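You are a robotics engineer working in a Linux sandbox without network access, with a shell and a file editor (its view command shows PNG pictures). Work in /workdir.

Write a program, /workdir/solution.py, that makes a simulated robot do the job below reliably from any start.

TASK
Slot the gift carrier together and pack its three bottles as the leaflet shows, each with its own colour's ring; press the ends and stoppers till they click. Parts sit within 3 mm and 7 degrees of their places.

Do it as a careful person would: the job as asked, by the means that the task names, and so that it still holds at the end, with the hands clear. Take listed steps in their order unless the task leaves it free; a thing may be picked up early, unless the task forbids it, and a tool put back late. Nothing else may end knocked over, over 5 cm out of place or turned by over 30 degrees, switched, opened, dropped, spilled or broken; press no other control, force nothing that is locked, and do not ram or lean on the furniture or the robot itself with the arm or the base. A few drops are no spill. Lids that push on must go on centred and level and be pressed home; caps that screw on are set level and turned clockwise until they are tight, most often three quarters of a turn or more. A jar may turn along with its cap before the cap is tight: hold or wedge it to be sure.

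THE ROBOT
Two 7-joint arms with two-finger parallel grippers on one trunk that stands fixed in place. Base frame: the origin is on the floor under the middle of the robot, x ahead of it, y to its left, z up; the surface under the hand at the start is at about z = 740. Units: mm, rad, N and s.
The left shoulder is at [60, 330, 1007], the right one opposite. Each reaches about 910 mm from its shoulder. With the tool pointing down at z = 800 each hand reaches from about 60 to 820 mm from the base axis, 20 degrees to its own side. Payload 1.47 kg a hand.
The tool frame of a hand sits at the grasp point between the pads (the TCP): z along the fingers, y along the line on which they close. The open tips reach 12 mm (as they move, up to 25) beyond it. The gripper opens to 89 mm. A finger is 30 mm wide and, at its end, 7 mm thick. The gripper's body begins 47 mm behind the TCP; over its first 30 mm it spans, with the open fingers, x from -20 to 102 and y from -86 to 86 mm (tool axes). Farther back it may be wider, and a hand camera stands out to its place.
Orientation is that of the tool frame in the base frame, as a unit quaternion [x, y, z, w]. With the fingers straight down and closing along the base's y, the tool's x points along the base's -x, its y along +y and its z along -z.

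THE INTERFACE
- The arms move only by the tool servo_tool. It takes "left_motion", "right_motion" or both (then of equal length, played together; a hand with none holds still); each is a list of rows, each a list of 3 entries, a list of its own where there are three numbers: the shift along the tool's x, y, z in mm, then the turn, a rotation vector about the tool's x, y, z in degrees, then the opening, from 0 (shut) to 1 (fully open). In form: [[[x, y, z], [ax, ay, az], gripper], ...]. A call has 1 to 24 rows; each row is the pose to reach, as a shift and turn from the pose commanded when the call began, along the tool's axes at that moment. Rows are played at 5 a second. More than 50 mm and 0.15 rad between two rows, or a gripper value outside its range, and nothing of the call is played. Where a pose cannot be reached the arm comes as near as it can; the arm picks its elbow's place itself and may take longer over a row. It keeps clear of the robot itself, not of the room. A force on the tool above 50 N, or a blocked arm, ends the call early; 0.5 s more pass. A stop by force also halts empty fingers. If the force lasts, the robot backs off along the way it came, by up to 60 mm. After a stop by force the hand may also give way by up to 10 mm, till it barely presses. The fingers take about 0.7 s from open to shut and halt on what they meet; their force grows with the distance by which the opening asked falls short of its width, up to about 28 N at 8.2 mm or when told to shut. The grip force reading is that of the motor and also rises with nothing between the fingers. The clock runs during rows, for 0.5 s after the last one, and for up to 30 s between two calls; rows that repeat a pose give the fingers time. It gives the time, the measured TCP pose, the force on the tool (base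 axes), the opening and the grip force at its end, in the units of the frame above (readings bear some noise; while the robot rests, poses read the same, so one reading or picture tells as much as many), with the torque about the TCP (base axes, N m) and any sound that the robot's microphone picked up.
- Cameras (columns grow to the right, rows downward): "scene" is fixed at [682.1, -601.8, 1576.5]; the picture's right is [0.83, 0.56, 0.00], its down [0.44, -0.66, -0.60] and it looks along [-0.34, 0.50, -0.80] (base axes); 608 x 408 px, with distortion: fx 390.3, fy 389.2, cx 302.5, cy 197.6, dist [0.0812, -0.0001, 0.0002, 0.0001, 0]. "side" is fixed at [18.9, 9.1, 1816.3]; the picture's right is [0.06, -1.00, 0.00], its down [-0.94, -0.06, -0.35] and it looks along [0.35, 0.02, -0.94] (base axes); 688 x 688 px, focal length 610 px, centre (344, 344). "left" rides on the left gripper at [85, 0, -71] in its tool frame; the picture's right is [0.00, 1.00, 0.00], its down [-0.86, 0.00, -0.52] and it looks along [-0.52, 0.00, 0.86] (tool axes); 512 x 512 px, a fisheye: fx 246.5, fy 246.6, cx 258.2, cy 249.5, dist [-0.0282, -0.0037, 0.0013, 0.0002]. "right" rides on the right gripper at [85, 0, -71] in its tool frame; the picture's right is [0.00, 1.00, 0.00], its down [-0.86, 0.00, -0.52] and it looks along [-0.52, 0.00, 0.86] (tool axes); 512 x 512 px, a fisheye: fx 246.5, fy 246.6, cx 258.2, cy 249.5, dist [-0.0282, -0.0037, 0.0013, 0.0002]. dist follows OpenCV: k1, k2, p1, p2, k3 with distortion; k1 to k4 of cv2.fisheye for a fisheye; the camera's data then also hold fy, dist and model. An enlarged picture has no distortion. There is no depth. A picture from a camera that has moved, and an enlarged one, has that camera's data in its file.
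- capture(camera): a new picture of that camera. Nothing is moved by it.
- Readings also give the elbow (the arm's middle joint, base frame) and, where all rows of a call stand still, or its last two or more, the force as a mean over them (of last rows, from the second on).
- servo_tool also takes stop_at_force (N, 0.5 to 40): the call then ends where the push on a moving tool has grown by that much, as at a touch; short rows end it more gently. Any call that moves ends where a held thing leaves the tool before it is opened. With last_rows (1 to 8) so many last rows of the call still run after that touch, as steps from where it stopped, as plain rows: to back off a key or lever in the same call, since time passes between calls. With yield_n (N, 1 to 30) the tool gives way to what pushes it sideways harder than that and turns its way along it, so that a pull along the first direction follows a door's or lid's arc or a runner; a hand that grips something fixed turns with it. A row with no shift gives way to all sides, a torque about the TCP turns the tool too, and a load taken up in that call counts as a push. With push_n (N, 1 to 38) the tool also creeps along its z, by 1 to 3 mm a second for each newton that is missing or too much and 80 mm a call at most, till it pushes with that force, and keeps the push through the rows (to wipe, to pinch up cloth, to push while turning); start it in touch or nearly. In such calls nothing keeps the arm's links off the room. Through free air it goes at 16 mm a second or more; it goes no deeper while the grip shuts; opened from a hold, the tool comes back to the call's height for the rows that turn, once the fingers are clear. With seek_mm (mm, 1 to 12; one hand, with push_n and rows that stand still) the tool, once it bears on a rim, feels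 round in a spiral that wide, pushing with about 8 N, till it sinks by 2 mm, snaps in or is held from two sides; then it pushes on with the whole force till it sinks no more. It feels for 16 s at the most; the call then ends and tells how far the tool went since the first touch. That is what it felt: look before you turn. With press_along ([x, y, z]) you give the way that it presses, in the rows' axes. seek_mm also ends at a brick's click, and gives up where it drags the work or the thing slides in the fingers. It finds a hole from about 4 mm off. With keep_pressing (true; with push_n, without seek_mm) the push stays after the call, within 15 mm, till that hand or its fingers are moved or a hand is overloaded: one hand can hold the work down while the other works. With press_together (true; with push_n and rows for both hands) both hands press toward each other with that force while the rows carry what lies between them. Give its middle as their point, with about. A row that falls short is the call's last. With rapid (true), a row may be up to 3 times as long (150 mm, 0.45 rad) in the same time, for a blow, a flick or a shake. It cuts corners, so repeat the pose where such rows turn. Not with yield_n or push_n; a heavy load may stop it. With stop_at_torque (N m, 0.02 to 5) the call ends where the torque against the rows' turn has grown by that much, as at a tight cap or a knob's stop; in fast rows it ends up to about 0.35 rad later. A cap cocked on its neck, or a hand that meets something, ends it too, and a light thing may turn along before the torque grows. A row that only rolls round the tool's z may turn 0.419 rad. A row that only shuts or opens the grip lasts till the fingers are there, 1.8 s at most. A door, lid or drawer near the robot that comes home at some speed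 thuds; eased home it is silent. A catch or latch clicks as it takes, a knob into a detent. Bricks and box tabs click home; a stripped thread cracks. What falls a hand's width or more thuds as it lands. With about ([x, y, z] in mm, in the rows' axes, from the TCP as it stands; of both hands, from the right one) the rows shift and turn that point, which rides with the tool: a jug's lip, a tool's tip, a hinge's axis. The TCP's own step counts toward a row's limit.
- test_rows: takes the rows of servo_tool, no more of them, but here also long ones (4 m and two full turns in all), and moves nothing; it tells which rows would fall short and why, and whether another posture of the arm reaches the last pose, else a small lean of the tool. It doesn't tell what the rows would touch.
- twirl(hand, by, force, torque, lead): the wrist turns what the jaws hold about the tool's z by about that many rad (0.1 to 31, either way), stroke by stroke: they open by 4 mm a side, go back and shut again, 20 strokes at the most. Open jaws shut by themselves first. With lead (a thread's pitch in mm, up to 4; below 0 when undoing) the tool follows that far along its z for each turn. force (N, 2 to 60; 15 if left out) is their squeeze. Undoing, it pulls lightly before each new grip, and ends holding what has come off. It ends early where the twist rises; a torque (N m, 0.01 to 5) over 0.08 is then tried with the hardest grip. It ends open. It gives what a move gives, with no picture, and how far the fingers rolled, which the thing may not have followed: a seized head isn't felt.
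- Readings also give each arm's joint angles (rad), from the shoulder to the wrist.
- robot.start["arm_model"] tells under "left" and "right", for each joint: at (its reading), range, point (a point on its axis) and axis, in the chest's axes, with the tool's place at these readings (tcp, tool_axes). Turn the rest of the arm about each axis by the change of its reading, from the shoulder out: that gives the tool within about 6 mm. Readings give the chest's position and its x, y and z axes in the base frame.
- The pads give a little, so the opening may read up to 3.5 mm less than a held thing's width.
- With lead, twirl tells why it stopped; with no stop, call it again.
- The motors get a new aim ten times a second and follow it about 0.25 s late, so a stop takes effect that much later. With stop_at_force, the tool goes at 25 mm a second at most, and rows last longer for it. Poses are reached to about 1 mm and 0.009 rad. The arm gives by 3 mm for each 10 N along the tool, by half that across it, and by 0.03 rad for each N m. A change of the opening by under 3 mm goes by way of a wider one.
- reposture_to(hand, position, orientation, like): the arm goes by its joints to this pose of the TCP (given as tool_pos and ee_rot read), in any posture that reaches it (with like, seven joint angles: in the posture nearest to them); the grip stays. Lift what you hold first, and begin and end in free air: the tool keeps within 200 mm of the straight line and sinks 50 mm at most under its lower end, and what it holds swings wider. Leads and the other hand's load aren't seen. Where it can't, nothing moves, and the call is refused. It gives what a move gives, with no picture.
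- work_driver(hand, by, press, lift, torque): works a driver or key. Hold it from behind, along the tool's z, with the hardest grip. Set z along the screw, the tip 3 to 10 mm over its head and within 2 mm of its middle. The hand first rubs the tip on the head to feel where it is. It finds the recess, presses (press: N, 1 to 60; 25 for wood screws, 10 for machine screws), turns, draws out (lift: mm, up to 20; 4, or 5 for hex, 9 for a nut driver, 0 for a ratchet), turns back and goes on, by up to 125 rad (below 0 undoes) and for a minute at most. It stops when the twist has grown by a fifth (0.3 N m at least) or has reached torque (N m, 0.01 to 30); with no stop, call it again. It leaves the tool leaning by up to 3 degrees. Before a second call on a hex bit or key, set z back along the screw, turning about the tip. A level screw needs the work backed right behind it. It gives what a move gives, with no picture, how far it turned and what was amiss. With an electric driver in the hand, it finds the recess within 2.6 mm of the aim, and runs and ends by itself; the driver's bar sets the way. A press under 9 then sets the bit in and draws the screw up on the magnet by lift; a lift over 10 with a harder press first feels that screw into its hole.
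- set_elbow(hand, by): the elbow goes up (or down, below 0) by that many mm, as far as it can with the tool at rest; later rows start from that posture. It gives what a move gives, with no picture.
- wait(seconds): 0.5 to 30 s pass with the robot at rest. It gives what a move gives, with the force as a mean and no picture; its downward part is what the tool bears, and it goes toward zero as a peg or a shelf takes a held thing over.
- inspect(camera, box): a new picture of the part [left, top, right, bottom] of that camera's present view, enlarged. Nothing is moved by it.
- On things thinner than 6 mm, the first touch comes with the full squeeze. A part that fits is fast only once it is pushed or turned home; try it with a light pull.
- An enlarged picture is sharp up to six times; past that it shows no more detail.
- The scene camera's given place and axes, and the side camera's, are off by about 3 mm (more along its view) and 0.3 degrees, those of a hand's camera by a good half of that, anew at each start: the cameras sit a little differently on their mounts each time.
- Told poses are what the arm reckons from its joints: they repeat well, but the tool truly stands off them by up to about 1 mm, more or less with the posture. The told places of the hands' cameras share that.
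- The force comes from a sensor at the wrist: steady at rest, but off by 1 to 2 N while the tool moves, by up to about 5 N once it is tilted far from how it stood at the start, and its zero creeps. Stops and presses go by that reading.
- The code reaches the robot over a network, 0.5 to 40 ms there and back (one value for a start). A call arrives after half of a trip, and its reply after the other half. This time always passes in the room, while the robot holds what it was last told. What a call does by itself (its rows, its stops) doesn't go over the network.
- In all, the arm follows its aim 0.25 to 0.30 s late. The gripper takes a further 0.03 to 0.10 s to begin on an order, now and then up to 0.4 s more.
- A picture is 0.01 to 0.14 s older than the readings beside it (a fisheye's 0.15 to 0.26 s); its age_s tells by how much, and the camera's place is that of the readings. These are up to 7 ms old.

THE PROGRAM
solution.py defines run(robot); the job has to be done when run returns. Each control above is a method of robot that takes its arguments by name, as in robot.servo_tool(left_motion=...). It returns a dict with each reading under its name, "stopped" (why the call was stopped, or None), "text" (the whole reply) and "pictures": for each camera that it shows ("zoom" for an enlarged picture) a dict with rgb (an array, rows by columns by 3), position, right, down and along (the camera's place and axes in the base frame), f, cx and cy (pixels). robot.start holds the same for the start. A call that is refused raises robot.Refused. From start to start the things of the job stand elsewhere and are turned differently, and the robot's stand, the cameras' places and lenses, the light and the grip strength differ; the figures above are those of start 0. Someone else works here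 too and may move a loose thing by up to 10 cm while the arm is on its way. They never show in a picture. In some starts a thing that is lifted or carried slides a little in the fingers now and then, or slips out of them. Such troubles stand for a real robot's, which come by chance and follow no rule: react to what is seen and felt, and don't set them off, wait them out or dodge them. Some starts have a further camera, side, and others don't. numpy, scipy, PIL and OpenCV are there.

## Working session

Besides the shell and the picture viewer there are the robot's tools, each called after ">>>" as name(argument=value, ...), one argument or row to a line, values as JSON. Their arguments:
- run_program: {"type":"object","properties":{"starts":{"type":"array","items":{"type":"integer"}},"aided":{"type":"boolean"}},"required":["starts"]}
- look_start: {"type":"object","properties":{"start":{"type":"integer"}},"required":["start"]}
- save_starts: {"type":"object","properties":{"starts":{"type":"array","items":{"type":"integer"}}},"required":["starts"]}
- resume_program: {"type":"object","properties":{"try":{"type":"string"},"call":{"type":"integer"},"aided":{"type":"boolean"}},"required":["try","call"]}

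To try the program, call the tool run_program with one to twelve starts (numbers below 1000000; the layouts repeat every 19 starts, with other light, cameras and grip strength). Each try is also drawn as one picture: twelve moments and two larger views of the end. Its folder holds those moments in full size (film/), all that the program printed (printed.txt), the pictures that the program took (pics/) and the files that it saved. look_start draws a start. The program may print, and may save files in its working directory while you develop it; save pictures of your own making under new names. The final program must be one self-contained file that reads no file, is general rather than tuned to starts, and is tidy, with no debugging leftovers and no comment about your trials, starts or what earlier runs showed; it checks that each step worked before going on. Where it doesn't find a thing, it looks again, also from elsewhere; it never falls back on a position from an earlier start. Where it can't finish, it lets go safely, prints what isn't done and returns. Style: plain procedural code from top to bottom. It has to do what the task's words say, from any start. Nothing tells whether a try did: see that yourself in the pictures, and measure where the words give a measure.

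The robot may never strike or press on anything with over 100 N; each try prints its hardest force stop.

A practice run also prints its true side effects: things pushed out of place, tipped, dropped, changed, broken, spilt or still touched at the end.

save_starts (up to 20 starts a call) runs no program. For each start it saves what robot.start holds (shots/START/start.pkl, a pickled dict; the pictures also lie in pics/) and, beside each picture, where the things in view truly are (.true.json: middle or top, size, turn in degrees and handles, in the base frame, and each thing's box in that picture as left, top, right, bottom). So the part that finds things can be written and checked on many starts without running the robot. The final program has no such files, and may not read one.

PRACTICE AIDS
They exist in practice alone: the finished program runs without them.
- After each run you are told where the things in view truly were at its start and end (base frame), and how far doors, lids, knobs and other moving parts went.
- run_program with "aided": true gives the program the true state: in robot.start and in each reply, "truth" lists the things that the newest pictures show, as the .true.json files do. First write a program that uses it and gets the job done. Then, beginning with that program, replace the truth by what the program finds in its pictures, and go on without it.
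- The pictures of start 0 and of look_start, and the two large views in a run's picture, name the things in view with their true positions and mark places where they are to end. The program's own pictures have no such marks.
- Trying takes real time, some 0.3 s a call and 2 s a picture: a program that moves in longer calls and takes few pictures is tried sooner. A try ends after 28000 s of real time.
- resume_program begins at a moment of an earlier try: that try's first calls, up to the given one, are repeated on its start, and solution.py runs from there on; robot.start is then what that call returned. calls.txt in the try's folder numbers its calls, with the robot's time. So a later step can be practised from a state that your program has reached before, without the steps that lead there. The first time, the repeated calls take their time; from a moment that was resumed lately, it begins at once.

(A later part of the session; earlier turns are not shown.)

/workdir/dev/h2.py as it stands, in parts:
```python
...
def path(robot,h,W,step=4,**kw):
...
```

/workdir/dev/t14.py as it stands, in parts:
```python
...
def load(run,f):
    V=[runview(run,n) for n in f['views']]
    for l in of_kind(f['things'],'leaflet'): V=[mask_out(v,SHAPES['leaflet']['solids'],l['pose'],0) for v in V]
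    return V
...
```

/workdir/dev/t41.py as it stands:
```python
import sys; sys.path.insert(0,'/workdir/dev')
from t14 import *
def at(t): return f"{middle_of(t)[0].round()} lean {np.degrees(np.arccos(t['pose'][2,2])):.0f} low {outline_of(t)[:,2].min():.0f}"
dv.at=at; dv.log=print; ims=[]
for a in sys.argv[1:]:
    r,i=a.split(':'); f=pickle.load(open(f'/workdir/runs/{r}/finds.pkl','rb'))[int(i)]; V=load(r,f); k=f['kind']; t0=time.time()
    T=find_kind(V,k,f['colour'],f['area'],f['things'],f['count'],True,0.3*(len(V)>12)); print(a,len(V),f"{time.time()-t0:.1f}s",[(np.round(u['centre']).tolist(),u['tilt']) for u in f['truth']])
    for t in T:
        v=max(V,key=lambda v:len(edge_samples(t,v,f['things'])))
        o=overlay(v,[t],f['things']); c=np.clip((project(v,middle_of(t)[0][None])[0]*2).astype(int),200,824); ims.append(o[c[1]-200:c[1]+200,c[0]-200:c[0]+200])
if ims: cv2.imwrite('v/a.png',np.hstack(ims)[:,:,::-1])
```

```bash
cd /workdir && cat src/b_vision.py
```

```text
# ---------------------------------------------------------------- colours
# A colour is a range of log(red / green), log(blue / green) and log brightness, each
# counted from the table's as the same camera sees it.

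COLOURS = {
    "table": ((-0.09, 0.07), (-0.07, 0.09), (-0.9, 0.6)),
    "grey": ((0.04, 0.22), (-0.22, -0.02), (-1.5, -0.15)),
    "paper": ((0.06, 0.26), (-0.3, -0.06), (-0.1, 0.9)),
    "dark": ((0.25, 0.8), (-0.6, -0.1), (-2.2, 0.2)),
    "light": ((0.15, 0.6), (-0.9, -0.3), (-1.2, 0.7)),
    "green": ((-3.0, -0.15), (-3.0, -0.22), (-1.1, 0.6)),
    "glass": ((-2.0, 0.18), (-3.0, -0.3), (-3.0, -0.5)),
    "red": ((0.68, 5.0), (-1.0, 0.3), (-3.0, 0.5)),
    "yellow": ((0.05, 0.65), (-5.0, -0.63), (-1.8, 0.7)),
    "blue": ((-2.0, 0.45), (0.16, 5.0), (-3.0, 0.3)),
}


def table_colour(views):
    logs = np.log(np.concatenate([view["rgb"][::4, ::4].reshape(-1, 3) for view in views]) + 4.0)
    logs = logs[(logs.mean(1) > 4.1) & (logs[:, 2] - logs[:, 0] < 0.7) & (logs[:, 2] - logs[:, 1] < 0.35)]
    blueness = logs[:, 2] - logs[:, 0]
    low, high = np.percentile(blueness, [80, 96])
    return np.median(logs[(blueness >= low) & (blueness <= high)], 0)


def likeness(view, rgb, colour):
    logs = np.log(rgb + np.float32(4)) - view["table"].astype(np.float32)
    marks = (logs[..., 0] - logs[..., 1], logs[..., 2] - logs[..., 1], logs.mean(-1))
    margins = [np.minimum(mark - low, high - mark) / soft
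               for mark, (low, high), soft in zip(marks, COLOURS[colour], (0.08, 0.08, 0.3))]
    return np.clip(np.minimum.reduce(margins) + 0.5, 0, 1)


def colours_at(view, pixels):
    pixels = pixels.astype(np.float32)
    return cv2.remap(view["rgb"], pixels[..., 0], pixels[..., 1], cv2.INTER_LINEAR, borderMode=cv2.BORDER_REPLICATE)


def colour_share(thing, views, others):
    """How much of the thing has its own colour in the views."""
    shares = []
    for view in views:
        points = rows_in_sight(carry(thing["pose"], SHAPES[thing["kind"]]["patches"]), thing, view, others)
        if len(points):
            shares += list(likeness(view, colours_at(view, project(view, points)[None]), top_colour(thing))[0])
    return float(np.mean(shares)) if shares else 0.0


def mask_out(view, solids, pose, grow):
    """Marks what the solids hide as not to be looked at."""
    mask = view["clear"].astype(np.uint8)
    for solid in solids + grow * np.array([0, 0, 0, 1, 1, 1, 0]):
        points = carry(pose, surface_points([solid], max(4.0, solid[3:6].max() / 6)))
        points = points[unit(points - view["pose"][:3, 3]) @ view["pose"][:3, 2] > 0.55]
        if len(points) > 2:
            hull = cv2.convexHull(np.round(project(view, points)).astype(np.int32))
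            cv2.fillConvexPoly(mask, hull, 0)
            cv2.polylines(mask, [hull], True, 0, 3)
    return dict(view, clear=mask > 0)


# ---------------------------------------------------------------- searching
# Pictures are laid on level planes. Where they agree on a colour and an outline, a thing's
# cross-section is there. A section: height, half length, half width (0: round), hole, colour.

GRID = 2.0
SECTIONS = {
    "floor": [(16, 112, 46, 0, None)],
    "bar": [(12, 120, 8, 0, None)],
    "end": [(212, 15, 4.5, 0, None), (150, 22, 4.5, 0, None), (40, 46, 4.5, 0, None)],
    "side": [(50, 110, 3, 0, None)],
    "divider": [(52, 42, 3, 0, None)],
    "bottle": [(40, 27, 0, 0, None), (86, 27, 0, 0, None), (150, 13, 0, 0, "glass")],
    "ring": [(12, 21.5, 0, 16.5, None)],
    "stopper": [(23, 14, 0, 0, None)],
    "peg": [(31, 6.5, 0, 0, None)],
    "fallen bar": [(16, 120, 6, 0, None)],
    "fallen stopper": [(14, 14, 8, 0, None)],
    "fallen peg": [(6.5, 6.5, 8, 0, None)],
    "parts tray": [(10, 148, 129, 0, None)],
    "bottle tray": [(10, 148, 129, 0, None)],
    "leaflet": [(0, 20, 210, 0, None)],
}


def plane_points(area, height, gap):
    xs, ys = np.arange(area[0], area[1], gap), np.arange(area[2], area[3], gap)
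    return np.stack(np.meshgrid(xs, ys, [height], indexing="ij"), -1)[:, :, 0]


def plane_maps(views, area, height, colour, gap=GRID):
    """How much of the colour lies on the plane, and its edges by twice their direction."""
    points = plane_points(area, height, gap)
    sums, weights = np.zeros((3,) + points.shape[:2], np.float32), np.zeros(points.shape[:2], np.float32)
    for view in views:
        pixels = project(view, points.reshape(-1, 3)).reshape(*points.shape[:2], 2)
        clear = cv2.erode(clear_at(view, pixels).astype(np.uint8), np.ones((3, 3)))
        if not clear.any():
            continue
        rgb = colours_at(view, np.clip(pixels, -9, 999))
        logs = np.log(rgb + np.float32(20))
        along, across = cv2.Sobel(logs, -1, 0, 1) / 8, cv2.Sobel(logs, -1, 1, 0) / 8
        strength = (along ** 2 + across ** 2).sum(2) + 0.004
        weight = clear * ((view["focal"][0] / np.linalg.norm(points - view["pose"][:3, 3], axis=2)) ** 2)
        sums += weight * np.array([likeness(view, rgb, colour), (along ** 2 - across ** 2).sum(2) / strength,
                                   2 * (along * across).sum(2) / strength])
        weights += weight
    return sums / (weights + 0.15), weights


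def section_stencil(section, yaw):
    _, half_x, half_y, hole, _ = section
    margin = 5 + min(half_x, half_y or half_x) / 5
    count = int((np.hypot(half_x, half_y) + margin) / GRID) + 2
    east, north = np.meshgrid(*[np.arange(-count, count + 1) * GRID] * 2, indexing="ij")
    cos, sin = np.cos(np.radians(yaw)), np.sin(np.radians(yaw))
    x, y = east * cos + north * sin, north * cos - east * sin
    outside = np.maximum(abs(x) - half_x, abs(y) - half_y) if half_y else np.hypot(x, y) - half_x
    if hole:
        outside = np.maximum(outside, hole - np.hypot(x, y))
    counts = ~((x > 0.8 * half_x) & (half_y > 5 * half_x))
    inner = np.clip(0.3 - outside / GRID, 0, 1) * (outside > -3 * margin)
    outer = (outside > 1) * (outside < margin + 1) * counts
    rim = np.exp(-(outside / 1.6) ** 2) * counts
    direction = 2 * np.arctan2(*np.gradient(outside)[::-1])
    return np.array([inner / inner.sum() - outer / outer.sum(), 0.7 * rim * np.cos(direction) / rim.sum(),
                     0.7 * rim * np.sin(direction) / rim.sum()], np.float32)


def search(views, kind, colour, area, bases, yaws, count):
    """The likeliest poses of such a thing with its middle in the area, best first."""
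    sections = SECTIONS[kind]
    pad = section_stencil(max(sections, key=lambda section: section[1]), 0).shape[1] // 2
    wide = np.array(area) + pad * GRID * np.array([-1, 1, -1, 1])
    layers = [[plane_maps(views, wide, base + section[0], section[4] or colour)[0] for section in sections]
              for base in bases]
    rows, columns = layers[0][0].shape[1:]
    size = fft.next_fast_len(rows, True), fft.next_fast_len(columns, True)
    layers = fft.rfft2(np.array(layers), size)
    best, chosen = np.full((rows - 2 * pad, columns - 2 * pad), -9.0), np.zeros((rows - 2 * pad, columns - 2 * pad, 2))
    for yaw in yaws:
        stencils = [section_stencil(section, yaw) for section in sections]
        stencils = [np.pad(stencil, [(0, 0)] + [(pad - stencil.shape[1] // 2, 0)] * 2) for stencil in stencils]
        spectra = np.conj([fft.rfft2(stencil, size) for stencil in stencils])
        for base, layer in zip(bases, layers):
            scores = fft.irfft2((layer * spectra).sum((0, 1)), size)[:best.shape[0], :best.shape[1]] / len(sections)
            chosen[scores > best] = base, yaw
            best = np.maximum(best, scores)
    peaks = np.argwhere(best >= cv2.dilate(best, np.ones((9, 9))))
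    peaks = peaks[np.argsort(-best[tuple(peaks.T)])[:count]]
    return [(best[i, j], standing(area[0] + i * GRID, area[2] + j * GRID, *chosen[i, j])) for i, j in peaks]


def colour_evidence(view, colour, area, things):
    """1 where the view shows the colour over the table, -1 where it shows another, else 0."""
    for thing in things:
        view = mask_out(view, SHAPES[thing["kind"]]["solids"], thing["pose"], 0.5)
    pixels = np.indices(view["clear"].shape)[::-1].transpose(1, 2, 0)
    rays = np.dstack([(pixels - view["centre"]) / view["focal"], np.ones(pixels.shape[:2])]) @ view["pose"][:3, :3].T
    ground = view["pose"][:2, 3] + rays[..., :2] / rays[..., 2:] * (TABLE - view["pose"][2, 3])
    over_table = ((ground > area[0::2]) & (ground < area[1::2])).all(2)
    evidence = (likeness(view, view["rgb"], colour) * (1 + over_table) - 1) * view["clear"]
    return cv2.GaussianBlur(evidence.astype(np.float32), (0, 0), 1.5)


def evidence_at(views, evidences, points):
    for view, evidence in zip(views, evidences):
        pixels = np.clip(project(view, points.reshape(-1, 3)), -99, 599).reshape(len(points), -1, 2).astype(np.float32)
        yield np.where(points[..., 2] > TABLE, cv2.remap(evidence, pixels, None, cv2.INTER_LINEAR), -1), pixels


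def search_any_way(views, cloud, colour, area, things):
    """Places and turns at which a cloud of points best fills what the views show of the colour, best first."""
    rng, evidences = np.random.default_rng(0), [colour_evidence(view, colour, area, things) for view in views]
    cloud = cloud[rng.permutation(len(cloud))[:90]]
    spots = np.concatenate([plane_points(area, TABLE + height, 8.0) for height in (5, 20, 35, 55, 80, 110)])
    seeds = cv2.blur(sum(values for values, _ in evidence_at(views, evidences, spots)), (2, 2)).ravel()
    places = spots.reshape(-1, 3)[np.argsort(-seeds)[rng.integers(0, 300, 3000)]]
    turns, scores = Rotation.random(len(places), 0).as_matrix(), np.full(len(places), -np.inf)
    for size in np.geomspace(1, 0.05, 200):
        steps = rng.normal(size=(len(places), 6)) * size * rng.uniform(0.2, 1.5, (len(places), 1))
        moved, turned = places + 14 * steps[:, :3], turns @ Rotation.from_rotvec(0.5 * steps[:, 3:]).as_matrix()
        filled = np.zeros(len(places))
        for values, pixels in evidence_at(views, evidences, moved[:, None] + cloud @ turned.transpose(0, 2, 1)):
            u, v = (pixels - pixels.mean(1, keepdims=True)).T
            filled += (values.mean(1) - 0.2) * np.sqrt(np.abs(u.var(0) * v.var(0) - (u * v).mean(0) ** 2))
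        better = filled > scores
        places[better], turns[better], scores[better] = moved[better], turned[better], filled[better]
        order = np.argsort(-scores)[:max(150, int(0.98 * len(places)))]
        places, turns, scores = places[order], turns[order], scores[order]
    return [twist(six) for six in np.c_[places, Rotation.from_matrix(turns).as_rotvec(degrees=True)]]


# ---------------------------------------------------------------- measuring

def edge_clues(thing, view, others, frame, reach):
    """For each edge sample, up to three picture edges near it.

    Gives their offsets in mm, their strengths, and how the sample's own offset changes with a
    twist of the thing about the frame and with a twist of the camera.
    """
    rows = edge_samples(thing, view, others)
    if len(rows) == 0:
        return np.zeros((0, 3)), np.zeros((0, 3)), np.zeros((0, 12))
    points = rows[:, :3]
    pixels = project(view, points)
    slopes = np.stack([project(view, points + 0.1 * axis) - pixels for axis in np.eye(3)], 2) * 10
    along = unit(np.einsum("nij,nj->ni", slopes, rows[:, 3:6]))
    across = along[:, ::-1] * [1, -1]
    facing = np.einsum("ni,nij->nj", across, slopes)
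    scale = np.linalg.norm(facing, axis=1)
    facing /= scale[:, None]
    stride = np.clip(scale / 3, 1, 2.5)[:, None]
    half = int(np.clip(reach * np.median(scale / stride[:, 0]) + 3, 5, 45))
    steps = np.arange(-half, half + 1) * stride
    line = pixels[:, None] + steps[..., None] * across[:, None]
    rgb = np.mean([colours_at(view, line + along[:, None] * stride[..., None] * aside) for aside in range(-2, 3)], 0)
    change = np.linalg.norm(rgb[:, 2:] - rgb[:, :-2], axis=2)
    contrast = change / (np.minimum(rgb[:, 2:], rgb[:, :-2]).mean(2) + 50)
    strength = contrast ** 2 / (contrast ** 2 + 0.12 ** 2)
    inward = np.sign((facing * rows[:, 6:9]).sum(1))[:, None]
    own = likeness(view, rgb, top_colour(thing))
    inside = np.where(inward > 0, np.roll(own, -2, 1), np.roll(own, 2, 1))[:, 1:-1]
    strength *= np.where(inward == 0, 0.7, 1 - 0.6 * rows[:, 9:] * (1 - inside))
    before, middle, after = change[:, :-2], change[:, 1:-1], change[:, 2:]
    strength = strength[:, 1:-1] * (middle >= before) * (middle > after) * clear_at(view, line[:, 2:-2])
    offsets = steps[:, 2:-2] + stride * np.clip(0.5 * (after - before) / (2 * middle - before - after + 1e-6), -1, 1)
    offsets /= scale[:, None]
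    order = np.argsort(-strength * np.exp(-0.5 * (offsets / reach) ** 2), 1)[:, :3]
    columns = []
    for pose, sign in ((frame, 1), (view["pose"], -1)):
        normals = facing @ pose[:3, :3]
        columns += [sign * normals, sign * np.radians(np.cross(carry(inverse(pose), points), normals))]
    return np.take_along_axis(offsets, order, 1), np.take_along_axis(strength, order, 1), np.hstack(columns)


def all_clues(group, views, others, frame, reach):
    clues = [edge_clues(thing, view, others, frame, reach) for thing in group for view in views]
    return [np.concatenate(part) for part in zip(*clues)]


def weigh_clues(offsets, strengths, expected, blur):
    """The weight of each sample, and the offset that its picture edges speak for."""
    nearness = strengths * np.exp(-0.5 * ((offsets - expected[:, None]) / blur) ** 2)
    total = nearness.sum(1)
    return total / (total + 0.25), (nearness * offsets).sum(1) / (total + 1e-9)


def measure(group, views, others, spread, frame=None):
    """Moves the group as one onto its edges in the views; gives the share of edges that are met.

    The spread says how far off the group may be, along and about the axes of the frame.
    Of the bar's edges, the few that tell its place lengthwise count the most.
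    """
    spread = np.array(spread, float)
    start = frame = group[0]["pose"] if frame is None else frame
    size = max(np.linalg.norm(middle_of(thing)[0] - frame[:3, 3]) + middle_of(thing)[1] for thing in group)
    reach = 2 * np.hypot(spread[:3].max(), 0.7 * size * np.radians(spread[3:].max())) + 1.5
    draws = np.random.default_rng(0).normal(size=(1200, 6)) * np.linspace(0, 1.3, 1200)[:, None]
    weights = np.zeros(0)
    for stage, (reach, blurs) in enumerate([(reach, (1.5, 1.0, 0.8)), (3.0, (0.8, 0.6, 0.5, 0.45, 0.45))]):
        offsets, strengths, slopes = all_clues(group, views, others, frame, reach)
        if len(offsets) < 8:
            return 0.0
        slopes, done, steps = slopes[:, :6], untwist(inverse(start) @ frame), np.zeros((1, 6))
        lengthwise = slopes[:, :3] @ frame[:3, :3].T @ group[0]["pose"][:3, 0]
        telling = 1 + 12 * lengthwise ** 2 * (group[0]["kind"] == "bar")
        if stage == 0:
            few = slice(None, None, len(offsets) // 400 + 1)
            misses = offsets[few] - (draws * spread @ slopes[few].T)[..., None]
            scores = (strengths[few] / (1 + (misses / (0.8 + reach / 10)) ** 2)).max(2).mean(1)
            steps = (draws * spread)[np.argsort(0.002 * (draws ** 2).sum(1) - scores)[:8]]
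        results = []
        for step in steps:
            for blur in blurs:
                weights, aims = weigh_clues(offsets, strengths, slopes @ step, blur)
                weighted = slopes.T * weights * min(1.0, 300 / len(weights))
                stiffness = weighted @ slopes + np.diag(spread ** -2.0)
                step = np.linalg.solve(stiffness, weighted @ aims - done / spread ** 2)
            results.append((np.average(weights, weights=telling) - 0.002 * ((step / spread) ** 2).sum(), step))
        moved = frame @ twist(max(results, key=lambda result: result[0])[1])
        for thing in group:
            thing["pose"] = moved @ inverse(frame) @ thing["pose"]
        frame = moved
    return float(np.average(weights, weights=telling) / 0.75)


LIES_FLAT = (3.0, 3.0, 0.4, 0.08, 0.08, 2.0)
MOUNT_SPREAD = np.array([2.0, 2.0, 3.0, 0.2, 0.2, 0.2])


def true_mount(mount, views, things, others):
    """The camera's place on the hand that makes views from all round agree about the things."""
    start = mount
    for blur in (3.0, 2.0, 1.3, 0.8, 0.6, 0.5, 0.45):
        matrix, vector = np.diag(MOUNT_SPREAD ** -2.0), -untwist(inverse(start) @ mount) / MOUNT_SPREAD ** 2
        seen, parts = [dict(view, pose=view["tool"] @ mount) for view in views], []
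        for thing in things:
            offsets, strengths, slopes = all_clues([thing], seen, others, thing["pose"], 2 * blur + 1.5)
            weights, aims = weigh_clues(offsets, strengths, np.zeros(len(offsets)), blur)
            weighted = slopes.T * weights * min(1.0, 1200 / (len(weights) + 1))
            normal, pull = weighted @ slopes, weighted @ aims
            pull[2] -= (thing["pose"][2, 3] - thing["base"]) / LIES_FLAT[2] ** 2
            own = np.linalg.inv(normal[:6, :6] + np.diag(np.array(LIES_FLAT) ** -2.0))
            matrix += normal[6:, 6:] - normal[6:, :6] @ own @ normal[:6, 6:]
            vector += pull[6:] - normal[6:, :6] @ own @ pull[:6]
            parts.append((own @ pull[:6], own @ normal[:6, 6:]))
        step = np.linalg.solve(matrix, vector)
        mount = mount @ twist(step)
        for thing, (alone, coupling) in zip(things, parts):
            thing["pose"] = thing["pose"] @ twist((alone - coupling @ step) * [1, 1, 1, 0, 0, 1])
    return mount
```

```bash
cd /workdir && grep -n "def tray\|def leaflet\|\"leaflet\"\|tray" src/a_shapes.py; sed -n '/^def search_table/,/^def survey/p' src/e_move.py; sed -n '/^def survey/,$p' src/e_move.py; cat dev/t14.py; cat dev/ok.py
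```

```text
152:def tray(fittings):
205:    "parts tray": tray([post(7.5, 6, 18, x, -102) for x in (55, 105)]
209:    "bottle tray": tray([post(13, 6, 16, -95, y) for y in (-80, 0, 80)]),
210:    "leaflet": slab([oblong(148.5, 0, 148.5, 210)], 2.0, [box(0, 297, -210, 210, -1, 2)], 10.0),
def search_table(cell, views, only=None, lost=False):
    """Finds what is missing in the views, and looks from further places while anything still is."""
    near, _, right, left = cell["table"]
    for depth, heading, columns, leeway in ((None, 0, 0, 0), (280, 0, 4, 0), (130, 35, 5, 0), (420, -35, 5, 0.3)):
        for y in np.linspace(left - 270, right + 190, columns):
            views += look_down_at(cell, near + depth, y, heading)
        views[:] = [dict(view, pose=view["tool"] @ cell["mount"][view["hand"]]) for view in views]
        if views:
            find_things(views, cell["table"], cell["things"], only, lost or columns > 0, leeway)
        if not [lack for lack in missing_from(cell["things"]) if only in (None, lack[0])]:
            return True
    return False


def survey(cell):
def survey(cell):
    """Learns where the table and the things are, and how the cameras sit."""
    wide = []
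    for hand in HANDS:
        move(cell, hand, at_height(cell["aim"][hand], max(cell["aim"][hand][2, 3], 1060)))
    for hand in HANDS:
        fly(cell, hand, tool_over((400, OUTWARD[hand] * 215, 1105), 0, 31))
        wide.append(view_of(cell, hand, call(cell, "capture", camera=hand)["pictures"][hand]))
        cell["lens"][hand] = wide[-1]
        wide[-1]["table"] = cell["tint"][hand] = table_colour(wide[-1:])
    near, _, right, left = cell["table"] = table_extent(wide)
    log('table', cell["table"], cell["tint"])  #dev
    views = []
    columns = np.linspace(left - 290, right + 210, 4)
    for column, depth in ((0, 120), (0, 380), (1, 380), (1, 120), (3, 120), (3, 380), (2, 380), (2, 120)):
        views += look_down_at(cell, near + depth, columns[column])
    for hand in HANDS:
        own = [view for view in views + wide if view["hand"] == hand]
        cell["tint"][hand] = table_colour(own)
        for view in own:
            view["table"] = cell["tint"][hand]
    find_things(views, cell["table"], cell["things"])
    if not missing_from(cell["things"]) or search_table(cell, views, "floor"):
        tall = [lack for lack in missing_from(cell["things"]) if lack[0] in ("end", "bottle")]
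        cell["unseen"] = 965.0 if tall else 800.0
        for hand in HANDS[::-1]:
            views += true_camera(cell, hand, of_kind(cell["things"], "floor")[0])
    cell["things"], cell["unseen"] = of_kind(cell["things"], "leaflet"), 965.0
    complete = search_table(cell, views)
    cell["unseen"] = TABLE
    log('world', [(t["kind"], at(t)) for t in cell["things"] if t["kind"] not in ROUND])  #dev
    return complete


def new_cell(robot):
    cell = {"robot": robot, "reply": dict(robot.start), "things": [], "unseen": 1000.0, "clicked": False, "trued": [],
            "lens": {}, "tint": {}, "mount": dict.fromkeys(HANDS, MOUNT), "held": dict.fromkeys(HANDS),
            "opening": dict.fromkeys(HANDS, 0.0), "parked": dict.fromkeys(HANDS, False),
            "steps": carrier_steps(), "tried": [], "rearranged": True, "clearings": 0}
    cell["aim"] = {hand: tool_pose(cell, hand) for hand in HANDS}
    cell["table"] = np.array([200.0, 890.0, -750.0, max(530.0, cell["aim"]["left"][1, 3] + 125)])
    return cell
import sys; sys.path.insert(0,'/workdir/dev')
from dv import *
import dv
def cases():
    for run in sorted(glob.glob('runs/02[7-9]_start*')+glob.glob('runs/03*_start*')):
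        if os.path.exists(run+'/finds.pkl'):
            for i,f in enumerate(pickle.load(open(run+'/finds.pkl','rb'))): yield os.path.basename(run),i,f
def load(run,f):
    V=[runview(run,n) for n in f['views']]
    for l in of_kind(f['things'],'leaflet'): V=[mask_out(v,SHAPES['leaflet']['solids'],l['pose'],0) for v in V]
    return V
if __name__=='__main__':
    for run,i,f in cases(): print(run,i,f['kind'],f['count'],f['views'],[(np.round(u['centre']).tolist(),u['yaw'],u['tilt']) for u in f['truth']])
"""ok.py RUN : one line per start from the logs"""
import sys,glob,re
for d in sorted(glob.glob(f'/workdir/runs/{sys.argv[1]}_start*')):
    t=open(d+'/log.txt').read(); p=open(d+'/printed.txt').read().strip()[:90]
    ev=[w+(str(n) if n>1 else '') for w in('FOUND','TURN','HELPER','ASIDE','PUSH','DRAG','SLID','DROPPED','COAXED','STUCK','NO ROUTE','EXC','thud') for n in [t.count(w)] if n]
    print(d.split('start')[1],'steps',t.count('STEP'),'regrips',t.count('REGRIP'),'feels',t.count(' feel '),*ev,'|',p)
```

```bash
cd /workdir && sed -n '145,336p' src/a_shapes.py; cat dev/hooks.py
```

```text
            if own:
                patches.append((radius + profile[i + 1][0]) / 2 * out + (height + profile[i + 1][1]) / 2 * UP)
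        if profile[i + 1][0] == radius and profile[i + 1][1] > height:
            barrels += [(radius, z, own) for z in spaced(height, profile[i + 1][1], gap)[1:-1]]
    return {"edges": np.array(rows), "solids": np.array(solids), "barrels": barrels, "patches": np.array(patches)}


def tray(fittings):
    walls = [box(-148, 148, -129, 129, 0, 6), box(143, 148, -129, 129, 0, 47), box(-148, -143, -129, 129, 0, 12),
             box(-148, 148, 124, 129, 0, 12), box(-148, 148, -129, -124, 0, 12)]
    return slab([oblong(0, 0, 148, 129)], 10.0, walls + fittings, 6.0)


def finger_reach(width):
    return np.sqrt(55.0 ** 2 - (width / 2 - 9) ** 2) - 30


def hand_solids(width):
    """The gripper and its camera as boxes in the tool frame."""
    tip, pad, knuckle = finger_reach(width), width / 2, 52.5 + 0.4 * width
    solids = [box(-23, 29, -52, 52, -47, -80), box(-29, 29, -52, 52, -80, -110), box(-35, 35, -52, 52, -110, -145),
              box(-56, -30, -17, 17, -82, -120), box(72, 105, -24, 24, -66, -110), box(30, 100, -16, 16, -105, -135)]
    for side in (1, -1):
        solids += [box(-15.5, 15.5, side * pad, side * (pad + 7), tip - 10, tip),
                   box(-15.5, 15.5, side * pad, side * (pad + 14), tip - 39, tip - 10)]
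        for part in (0.2, 0.5, 0.8):
            outer = pad + 14 + (knuckle - pad - 14) * (part + 0.2)
            low = tip - 31 + (-9 - tip) * (part - 0.15) / 0.65
            solids.append(box(-18, 18, side * pad, side * outer, -70, low))
    return np.array(solids)


SHAPES = {
    "floor": slab([oblong(0, 0, 112, 46), oblong(94.5, 0, 5, 22.5)[::-1], oblong(-94.5, 0, 5, 22.5)[::-1]], 16.0,
                  [box(-112, 112, -46, 46, 0, 16)]),
    "end": plate([mirrored([(22, 0), (22, 11), (46, 11), (46, 64.5), (42, 68.5), (36.5, 68.5), (34.5, 64.5),
                            (34.5, 43.5), (27.5, 43.5), (27.5, 64.5), (25.5, 68.5), (22, 68.5), (22, 205),
                            (13, 214)]), oblong(0, 193, 8.5, 6.7)[::-1]], 9.0,
                 [(-22, 22, 0, 186.3), (-46, 46, 11, 43.5), (34.5, 46, 11, 67), (-46, -34.5, 11, 67),
                  (-27.5, 27.5, 11, 67), (8.5, 22, 186, 207), (-22, -8.5, 186, 207), (-15, 15, 199.7, 214)]),
    "side": plate([mirrored([(87.5, 0), (89.5, 4), (89.5, 25), (99.5, 25), (99.5, 4), (101.5, 0), (112, 0),
                             (112, 46), (108, 50), (36.85, 50), (34.85, 46), (34.85, 30), (27.65, 30),
                             (27.65, 46), (25.65, 50)])], 6.0,
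                  [(-89.5, 89.5, 0, 30), (99.5, 112, 0, 47), (-112, -99.5, 0, 47), (34.85, 109, 25, 50),
                   (-109, -34.85, 25, 50), (-27.65, 27.65, 25, 50)]),
    "divider": plate([mirrored([(25.5, 0), (27.5, 4), (27.5, 20), (34.5, 20), (34.5, 4), (36.5, 0), (44, 0),
                                (44, 48), (40, 52)])], 6.0,
                     [(-27.5, 27.5, 0, 20), (34.5, 44, 0, 20), (-44, -34.5, 0, 20), (-44, 44, 20, 49),
                      (-41, 41, 20, 52)]),
    "bar": slab([mirrored([(116, -8), (120, -6), (120, 6), (116, 8)]), round_hole(106.6, 3.5),
                 round_hole(-106.6, 3.5)], 12.0, [box(-119, 119, -8, 8, 0, 12)]),
    "bottle": lathe([(0, 0, 0), (27, 2, 0), (27, 13, 1), (27, 65, 0), (27, 71, 1), (27, 94, 0), (12.5, 112, 0),
                     (13, 122, 1), (13, 136, 0), (13, 149.5, 0), (0, 150, 0)],
                    [post(27, 0, 96), post(19, 96, 105), post(13, 96, 150)], 3.0),
    "ring": lathe([(15, 0, 0), (23, 0, 0), (23, 12, 0), (21.2, 12, 1), (16.8, 12, 0), (15, 12, 0), (15, 0, 0)],
                  [post(23, 0, 12)], 2.0),
    "stopper": lathe([(0, 0, 0), (8.8, 2, 0), (8.8, 12, 1), (14, 12, 1), (14, 23.5, 1), (11.8, 26, 1), (0, 26, 1)],
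                     [post(8.8, 0, 12), post(14, 12, 24.5)], 1.5),
    "peg": lathe([(0, 0, 0), (3, 1, 0), (3, 18, 1), (6.5, 18, 1), (6.5, 32.5, 1), (5, 34, 1), (0, 34, 1)],
                 [post(3, 0, 18), post(6.5, 18, 33)], 1.2),
    "parts tray": tray([post(7.5, 6, 18, x, -102) for x in (55, 105)]
                       + [box(-36, -8, y - 5, y + 5, 6, 26) for y in (-71, 71)]
                       + [box(x - 8, x + 8, -60, 60, 6, 18) for x in (-76, -121)]
                       + [box(49, 109, y - 9, y + 9, 6, 16) for y in (100, 52, 4, -42)]),
    "bottle tray": tray([post(13, 6, 16, -95, y) for y in (-80, 0, 80)]),
    "leaflet": slab([oblong(148.5, 0, 148.5, 210)], 2.0, [box(0, 297, -210, 210, -1, 2)], 10.0),
    "hand": {"solids": np.vstack([hand_solids(54.0), box(-15.5, 15.5, -27, 27, -47, 25), post(48, -330, -145)])},
}
LEAFLET_LEAN = turn(y=-59)
# How each kind lies when it has fallen over: always with its y axis up.
LIES = {kind: shift(z=rest) @ turn(x=90) @ shift(z=-middle)
        for kind, rest, middle in (("end", 4.5, 107), ("side", 3, 25), ("divider", 3, 26), ("bar", 8, 6),
                                   ("bottle", 27, 53), ("stopper", 14, 19), ("peg", 6.5, 26))}


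def surface_points(solids, gap):
    points = []
    for solid in solids:
        grid = np.stack(np.meshgrid(*[spaced(-half, half, gap) for half in solid[3:6]]), -1).reshape(-1, 3)
        grid = grid[(np.abs(grid) > solid[3:6] - 1e-6).any(1)]
        if solid[6]:
            grid[:, :2] = unit(grid[:, :2]) * np.abs(grid[:, :2]).max(1, keepdims=True)
        points.append(grid + solid[:3])
    return np.concatenate(points)


def new_thing(kind, colour, pose):
    return {"kind": kind, "colour": colour, "pose": pose, "state": "loose", "seat": np.eye(4)}


def fallen(thing):
    return thing["pose"][2, 2] < 0.8


def face_down(thing):
    return thing.get("face down", False)


def top_colour(thing):
    return "light" if face_down(thing) else thing["colour"]


def up_of(thing):
    return thing["pose"][:3, 1 if fallen(thing) else 2]


def name_of(thing):
    return f"{thing['colour']} {thing['kind']}" if thing["kind"] in ("bottle", "ring") else thing["kind"]


def middle_of(thing):
    solids = SHAPES[thing["kind"]]["solids"]
    low, high = (solids[:, :3] - solids[:, 3:6]).min(0), (solids[:, :3] + solids[:, 3:6]).max(0)
    return carry(thing["pose"], (low + high) / 2), np.linalg.norm(high - low) / 2


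# ---------------------------------------------------------------- cameras

def project(view, points):
    x, y, z = ((points - view["pose"][:3, 3]) @ view["pose"][:3, :3]).T
    k = view["dist"]
    if view["model"] == "fisheye":
        radius = np.hypot(x, y) + 1e-9
        angle = np.arctan2(radius, z)
        scale = angle * np.polyval([k[3], k[2], k[1], k[0], 1], angle ** 2) / radius
        scale = np.where(angle < 1.0, scale, 1e3)
    else:
        depth = np.maximum(z, 1e-3)
        square = np.minimum((x * x + y * y) / depth ** 2, 2.0)
        scale = (1 + k[0] * square + k[1] * square ** 2) / depth
    return np.c_[x * scale, y * scale] * view["focal"] + view["centre"]


def in_picture(view, pixels, border=3):
    rows, columns = view["rgb"].shape[:2]
    return ((pixels >= border) & (pixels <= [columns - 1 - border, rows - 1 - border])).all(-1)


def hidden_by(solids, pose, eye, points, grow):
    """Which of the points the solids hide from the eye."""
    back = inverse(pose)
    starts = carry(back, points)
    rays = carry(back, eye) - starts
    rays[np.abs(rays) < 1e-6] = 1e-6
    offsets = starts[:, None] - solids[:, :3]
    halves = np.maximum(solids[:, 3:6] + grow, 0.1)
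    near, far = (-halves - offsets) / rays[:, None], (halves - offsets) / rays[:, None]
    enter, emerge = np.minimum(near, far).max(2), np.maximum(near, far).min(2)
    if solids[:, 6].any():
        flat = (rays[:, :2] ** 2).sum(1)[:, None]
        closest = -(offsets[..., :2] * rays[:, None, :2]).sum(2) / flat
        square = closest ** 2 - ((offsets[..., :2] ** 2).sum(2) - halves[:, 0] ** 2) / flat
        span = np.where(solids[:, 6] > 0, np.sign(square) * np.sqrt(np.abs(square)), np.inf)
        enter, emerge = np.maximum(enter, closest - span), np.minimum(emerge, closest + span)
    return ((enter < emerge) & (emerge > 0) & (enter < 1)).any(1)


def clear_at(view, pixels):
    spots = np.clip(np.round(pixels).astype(int), 0, np.array(view["clear"].shape[::-1]) - 1)
    return in_picture(view, pixels) & view["clear"][spots[..., 1], spots[..., 0]]


def rows_in_sight(rows, thing, view, others):
    """Those rows whose first three columns are a point of the thing that the view shows."""
    rows, eye = rows[clear_at(view, project(view, rows[:, :3]))], view["pose"][:3, 3]
    middle, size = middle_of(thing)
    for other in [other for other in others if other is not thing] + [thing] * (thing["kind"] != "ring"):
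        centre, radius = middle_of(other)
        along = np.clip((centre - middle) @ (eye - middle) / ((eye - middle) @ (eye - middle)), 0, 1)
        if len(rows) and np.linalg.norm(middle + along * (eye - middle) - centre) < size + radius:
            grow = -0.8 if other is thing else 0.6
            rows = rows[~hidden_by(SHAPES[other["kind"]]["solids"], other["pose"], eye, rows[:, :3], grow)]
    return rows


def edge_samples(thing, view, others):
    """The thing's edges that the view shows: points, tangents, and where its outline has it inside."""
    shape, pose, eye = SHAPES[thing["kind"]], thing["pose"], view["pose"][:3, 3]
    edges, local_eye = shape["edges"], carry(inverse(pose), view["pose"][:3, 3])
    sight = unit(local_eye - edges[:, :3])
    facing = np.c_[(sight * edges[:, 6:9]).sum(1), (sight * edges[:, 9:12]).sum(1)]
    inward = np.where(facing.min(1, keepdims=True) < 0.03, -unit(edges[:, 6:9] + edges[:, 9:12]), 0.0)
    rows = np.c_[edges[:, :6], inward, edges[:, 12]][facing.max(1) > 0.03]
    bearing, distance = np.arctan2(local_eye[1], local_eye[0]), np.hypot(*local_eye[:2])
    for radius, height, own in shape["barrels"]:
        if distance > 1.3 * radius:
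            for angle in bearing + np.array([1, -1]) * np.arccos(radius / distance):
                out = np.array([np.cos(angle), np.sin(angle), 0.0])
                rows = np.vstack([rows, np.r_[radius * out + height * UP, UP, -out, own]])
    rows = np.c_[carry(pose, rows[:, :3]), rows[:, 3:6] @ pose[:3, :3].T, rows[:, 6:9] @ pose[:3, :3].T, rows[:, 9]]
    rows = rows[np.abs((unit(eye - rows[:, :3]) * rows[:, 3:6]).sum(1)) < 0.97]
    return rows_in_sight(rows, thing, view, others)
import time, pickle
np.set_printoptions(suppress=True, precision=2, linewidth=250)
LOG = open('log.txt', 'w'); VIEWS = []; T0 = time.time(); NCALL = [0]
def log(*a): print(*a, file=LOG, flush=True)
def at(t):
    p = t['pose']; lean = np.degrees(np.arccos(min(1, p[2, 2])))
    return f"({p[0,3]:.1f},{p[1,3]:.1f},{p[2,3]:.1f}" + ('' if t['kind'] in ROUND else f",{yaw_of(p):.1f}") + (f",L{lean:.1f})" if lean > .3 else ')')
def logcall(cell, h, rows, limits, lag):
    r = cell['reply']; x = [l[:110] for l in r['text'].split('\n') if l and not l.startswith(('left_', 'right_', 'chest', 'clock', 'left joints', 'right joints'))]
    log(f"    . {r['clock']:.0f} {h[0]} n{len(rows)}", *[f'{k[-5:]}={v}' for k, v in limits.items()], np.array(r[h + '_tool_pos']), 'lag', lag.round(1), 'F', np.array(r[h + '_force']), 'w', r[h + '_grip_width'], 'g', r[h + '_grip_force'], *(['!'] + x if x else []))
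def keepview(v, w):
    VIEWS.append(dict({k: v[k] for k in ('hand', 'tool', 'pose', 'focal', 'centre', 'dist', 'model', 'table')}, w=w)); v['n'] = len(VIEWS) - 1
    pickle.dump(VIEWS, open('views.pkl', 'wb'))
def shot(cell, v, tag=''):
    VIEWS[v['n']]['things'] = [dict(t) for t in cell['things']]; VIEWS[v['n']]['tag'] = tag; VIEWS[v['n']]['table'] = v['table']
    pickle.dump(VIEWS, open('views.pkl', 'wb'))
def told(cell, t):
    L = [u for u in cell['reply'].get('truth', []) if u['name'].endswith(t['kind'])]
    if not L: return ''
    m = middle_of(t)[0]; u = min(L, key=lambda u: np.linalg.norm(m - u['centre']))
    return 'err ' + str((m - u['centre']).round(1)) + (f" tilt {u['tilt']}" if u['tilt'] else '')
def devheld(cell, hand):
    t = cell['held'][hand]; look(cell, hand, outline_of(t)); e = told(cell, t)
    if e and abs(float(e.split('[')[1].split(']')[0].split()[2])) > 2.5: log('LIFTED', t['kind'], e, cell['reply'][hand + '_grip_force'])
def brief(p):
    g = p['grip']; s = f"{p['hand']} tilt {np.degrees(np.arctan2(g[0,2], -g[2,2])):.0f} at {carry(g, (0,0,finger_reach(p['width']))).round(0)} turn {p['turn']} open {p['opening']} drop {p.get('drop')} cost {p['cost']:.1f}"
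    return s + (f" HELPER {brief(p['helper'])} shown {p['helper']['shown'][:3,3].round(0)}" if 'helper' in p else '')
_find_kind = find_kind; _new_cell = new_cell; CELL = []; FINDS = []
def new_cell(robot):
    CELL.append(_new_cell(robot)); return CELL[0]
def find_kind(views, kind, colour, area, things, count, lost, leeway):
    r = _find_kind(views, kind, colour, area, things, count, lost, leeway)
    if lost:
        c = CELL[0]; T = [u for u in c['reply'].get('truth', []) if u['name'].endswith(kind) and (kind != 'bottle' or colour in u['name'])]
        log('FOUND', kind, [at(t) + told(c, t) for t in r], 'truth', [(np.round(u['centre']).tolist(), u['yaw'], u['tilt']) for u in T])
        FINDS.append(dict(views=[v['n'] for v in views], kind=kind, colour=colour, area=area, things=[dict(t) for t in things], count=count, truth=T, mount=dict(c['mount'])))
        pickle.dump(FINDS, open('finds.pkl', 'wb'))
    return r
```

```bash
cd /workdir && cat > dev/t42.py <<'EOF'
"""list the recorded lost searches"""
import glob,os,pickle,numpy as np
n=0
for run in sorted(glob.glob('runs/0[2-9]*_start*')):
    if os.path.exists(run+'/finds.pkl') and os.path.basename(run)[:3]>='030':
        F=pickle.load(open(run+'/finds.pkl','rb')); n+=len(F)
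        print(os.path.basename(run),' '.join(f"{i}:{f['kind'][:3]}{len(f['views'])}{'' if f['truth'] else '-'}" for i,f in enumerate(F)))
print(n)
EOF
python3 dev/t42.py; python3 dev/t41.py 040_start2:1 040_start23:14 040_start23:3 040_start23:10
```

```text
030_start45 0:rin2 1:bar2 2:bar2
030_start46 0:bar2 1:peg2 2:peg2 3:peg6 4:peg11 5:peg16
030_start53 0:rin2 1:rin2
031_start110 0:peg2 1:peg2
031_start45 0:bar2
031_start46 0:bar2
032_start45 0:end2 1:bot2 2:bot2 3:bot2 4:bot2 5:bot2 6:bot2 7:bot2 8:bot2
033_start114 0:sid2-
033_start116 0:rin2-
033_start120 0:sto2-
033_start121 0:rin2- 1:rin6- 2:rin11- 3:rin16- 4:rin4- 5:rin9- 6:rin14- 7:rin4- 8:rin9- 9:rin14-
033_start122 0:bar2-
033_start127 0:rin2-
033_start132 0:rin2-
034_start13 0:rin2- 1:rin2- 2:rin2- 3:rin2- 4:rin2- 5:rin2-
034_start7 0:rin2- 1:rin2- 2:rin2- 3:rin2- 4:rin2- 5:rin2-
035_start13 0:rin2 1:rin2 2:rin2 3:rin2
036_start115 0:rin2
036_start121 0:sid2
036_start132 0:sid2
036_start45 0:sto2-
036_start48 0:peg2
038_start140 0:bar1 1:div2
038_start145 0:peg2 1:end2 2:div2 3:end2 4:end2 5:sid2 6:div2
038_start150 0:bar2
038_start152 0:rin2 1:bar2
038_start153 0:div2
038_start155 0:rin24 1:rin29 2:rin34 3:rin2 4:rin6 5:rin11 6:rin16 7:rin4 8:rin9 9:rin14 10:rin4 11:rin9 12:rin14
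039_start121 0:bar1
039_start140 0:div2 1:bot2
039_start145 0:bot2 1:sto2-
039_start153 0:div2
039_start155 0:bot2
040_start1 0:sid2 1:sid2 2:sid2 3:sid2 4:sid2 5:div2 6:div2 7:div2 8:div6 9:div11 10:div16 11:div2 12:div2 13:div2 14:div2 15:div2 16:sto2- 17:div2 18:div2 19:div2 20:div2
040_start11 0:sid2 1:div2 2:div2 3:div2 4:div2 5:div2 6:div2 7:div2 8:div6 9:div11 10:div16
040_start13 0:sid2
040_start19 0:sid2 1:div2
040_start2 0:sid2 1:div2 2:div2 3:div6
040_start23 0:sid2 1:sid2 2:bar2 3:bar6 4:sid2 5:sid2 6:sid2 7:sid2 8:bar2 9:bar6 10:div2 11:div6 12:div11 13:div16 14:div2 15:div2 16:div6 17:div11 18:div16
040_start25 0:sid2
040_start3 0:peg2 1:sid2 2:sid2 3:div2 4:div2 5:div2 6:div2 7:div2 8:div2 9:div2
040_start7 0:sid2 1:div2 2:div2 3:div2
167
  find dark divider ['3.28F', '3.01', '2.27', '2.10'] ['[ 681. -289.  792.] lean 107 low 745']
040_start2:1 2 2.5s [([528.0, 65.0, 759.0], 90), ([625.0, 253.0, 772.0], 0)]
  find dark divider ['2.55F', '2.14', '2.07', '2.05'] ['[ 580. -242.  790.] lean 86 low 746']
040_start23:14 2 3.4s [([429.0, 27.0, 822.0], 105), ([439.0, 98.0, 800.0], 0)]
  find dark bar ['2.71F', '2.65', '2.28F', '2.18F'] ['[ 595. -240.  749.] lean 90 low 740']
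040_start23:3 6 7.5s [([372.0, 191.0, 746.0], 0)]
  find dark divider ['2.39', '2.37', '2.30F', '1.65'] []
040_start23:10 2 4.3s [([520.0, 182.0, 751.0], 88), ([525.0, 305.0, 772.0], 0)]
```

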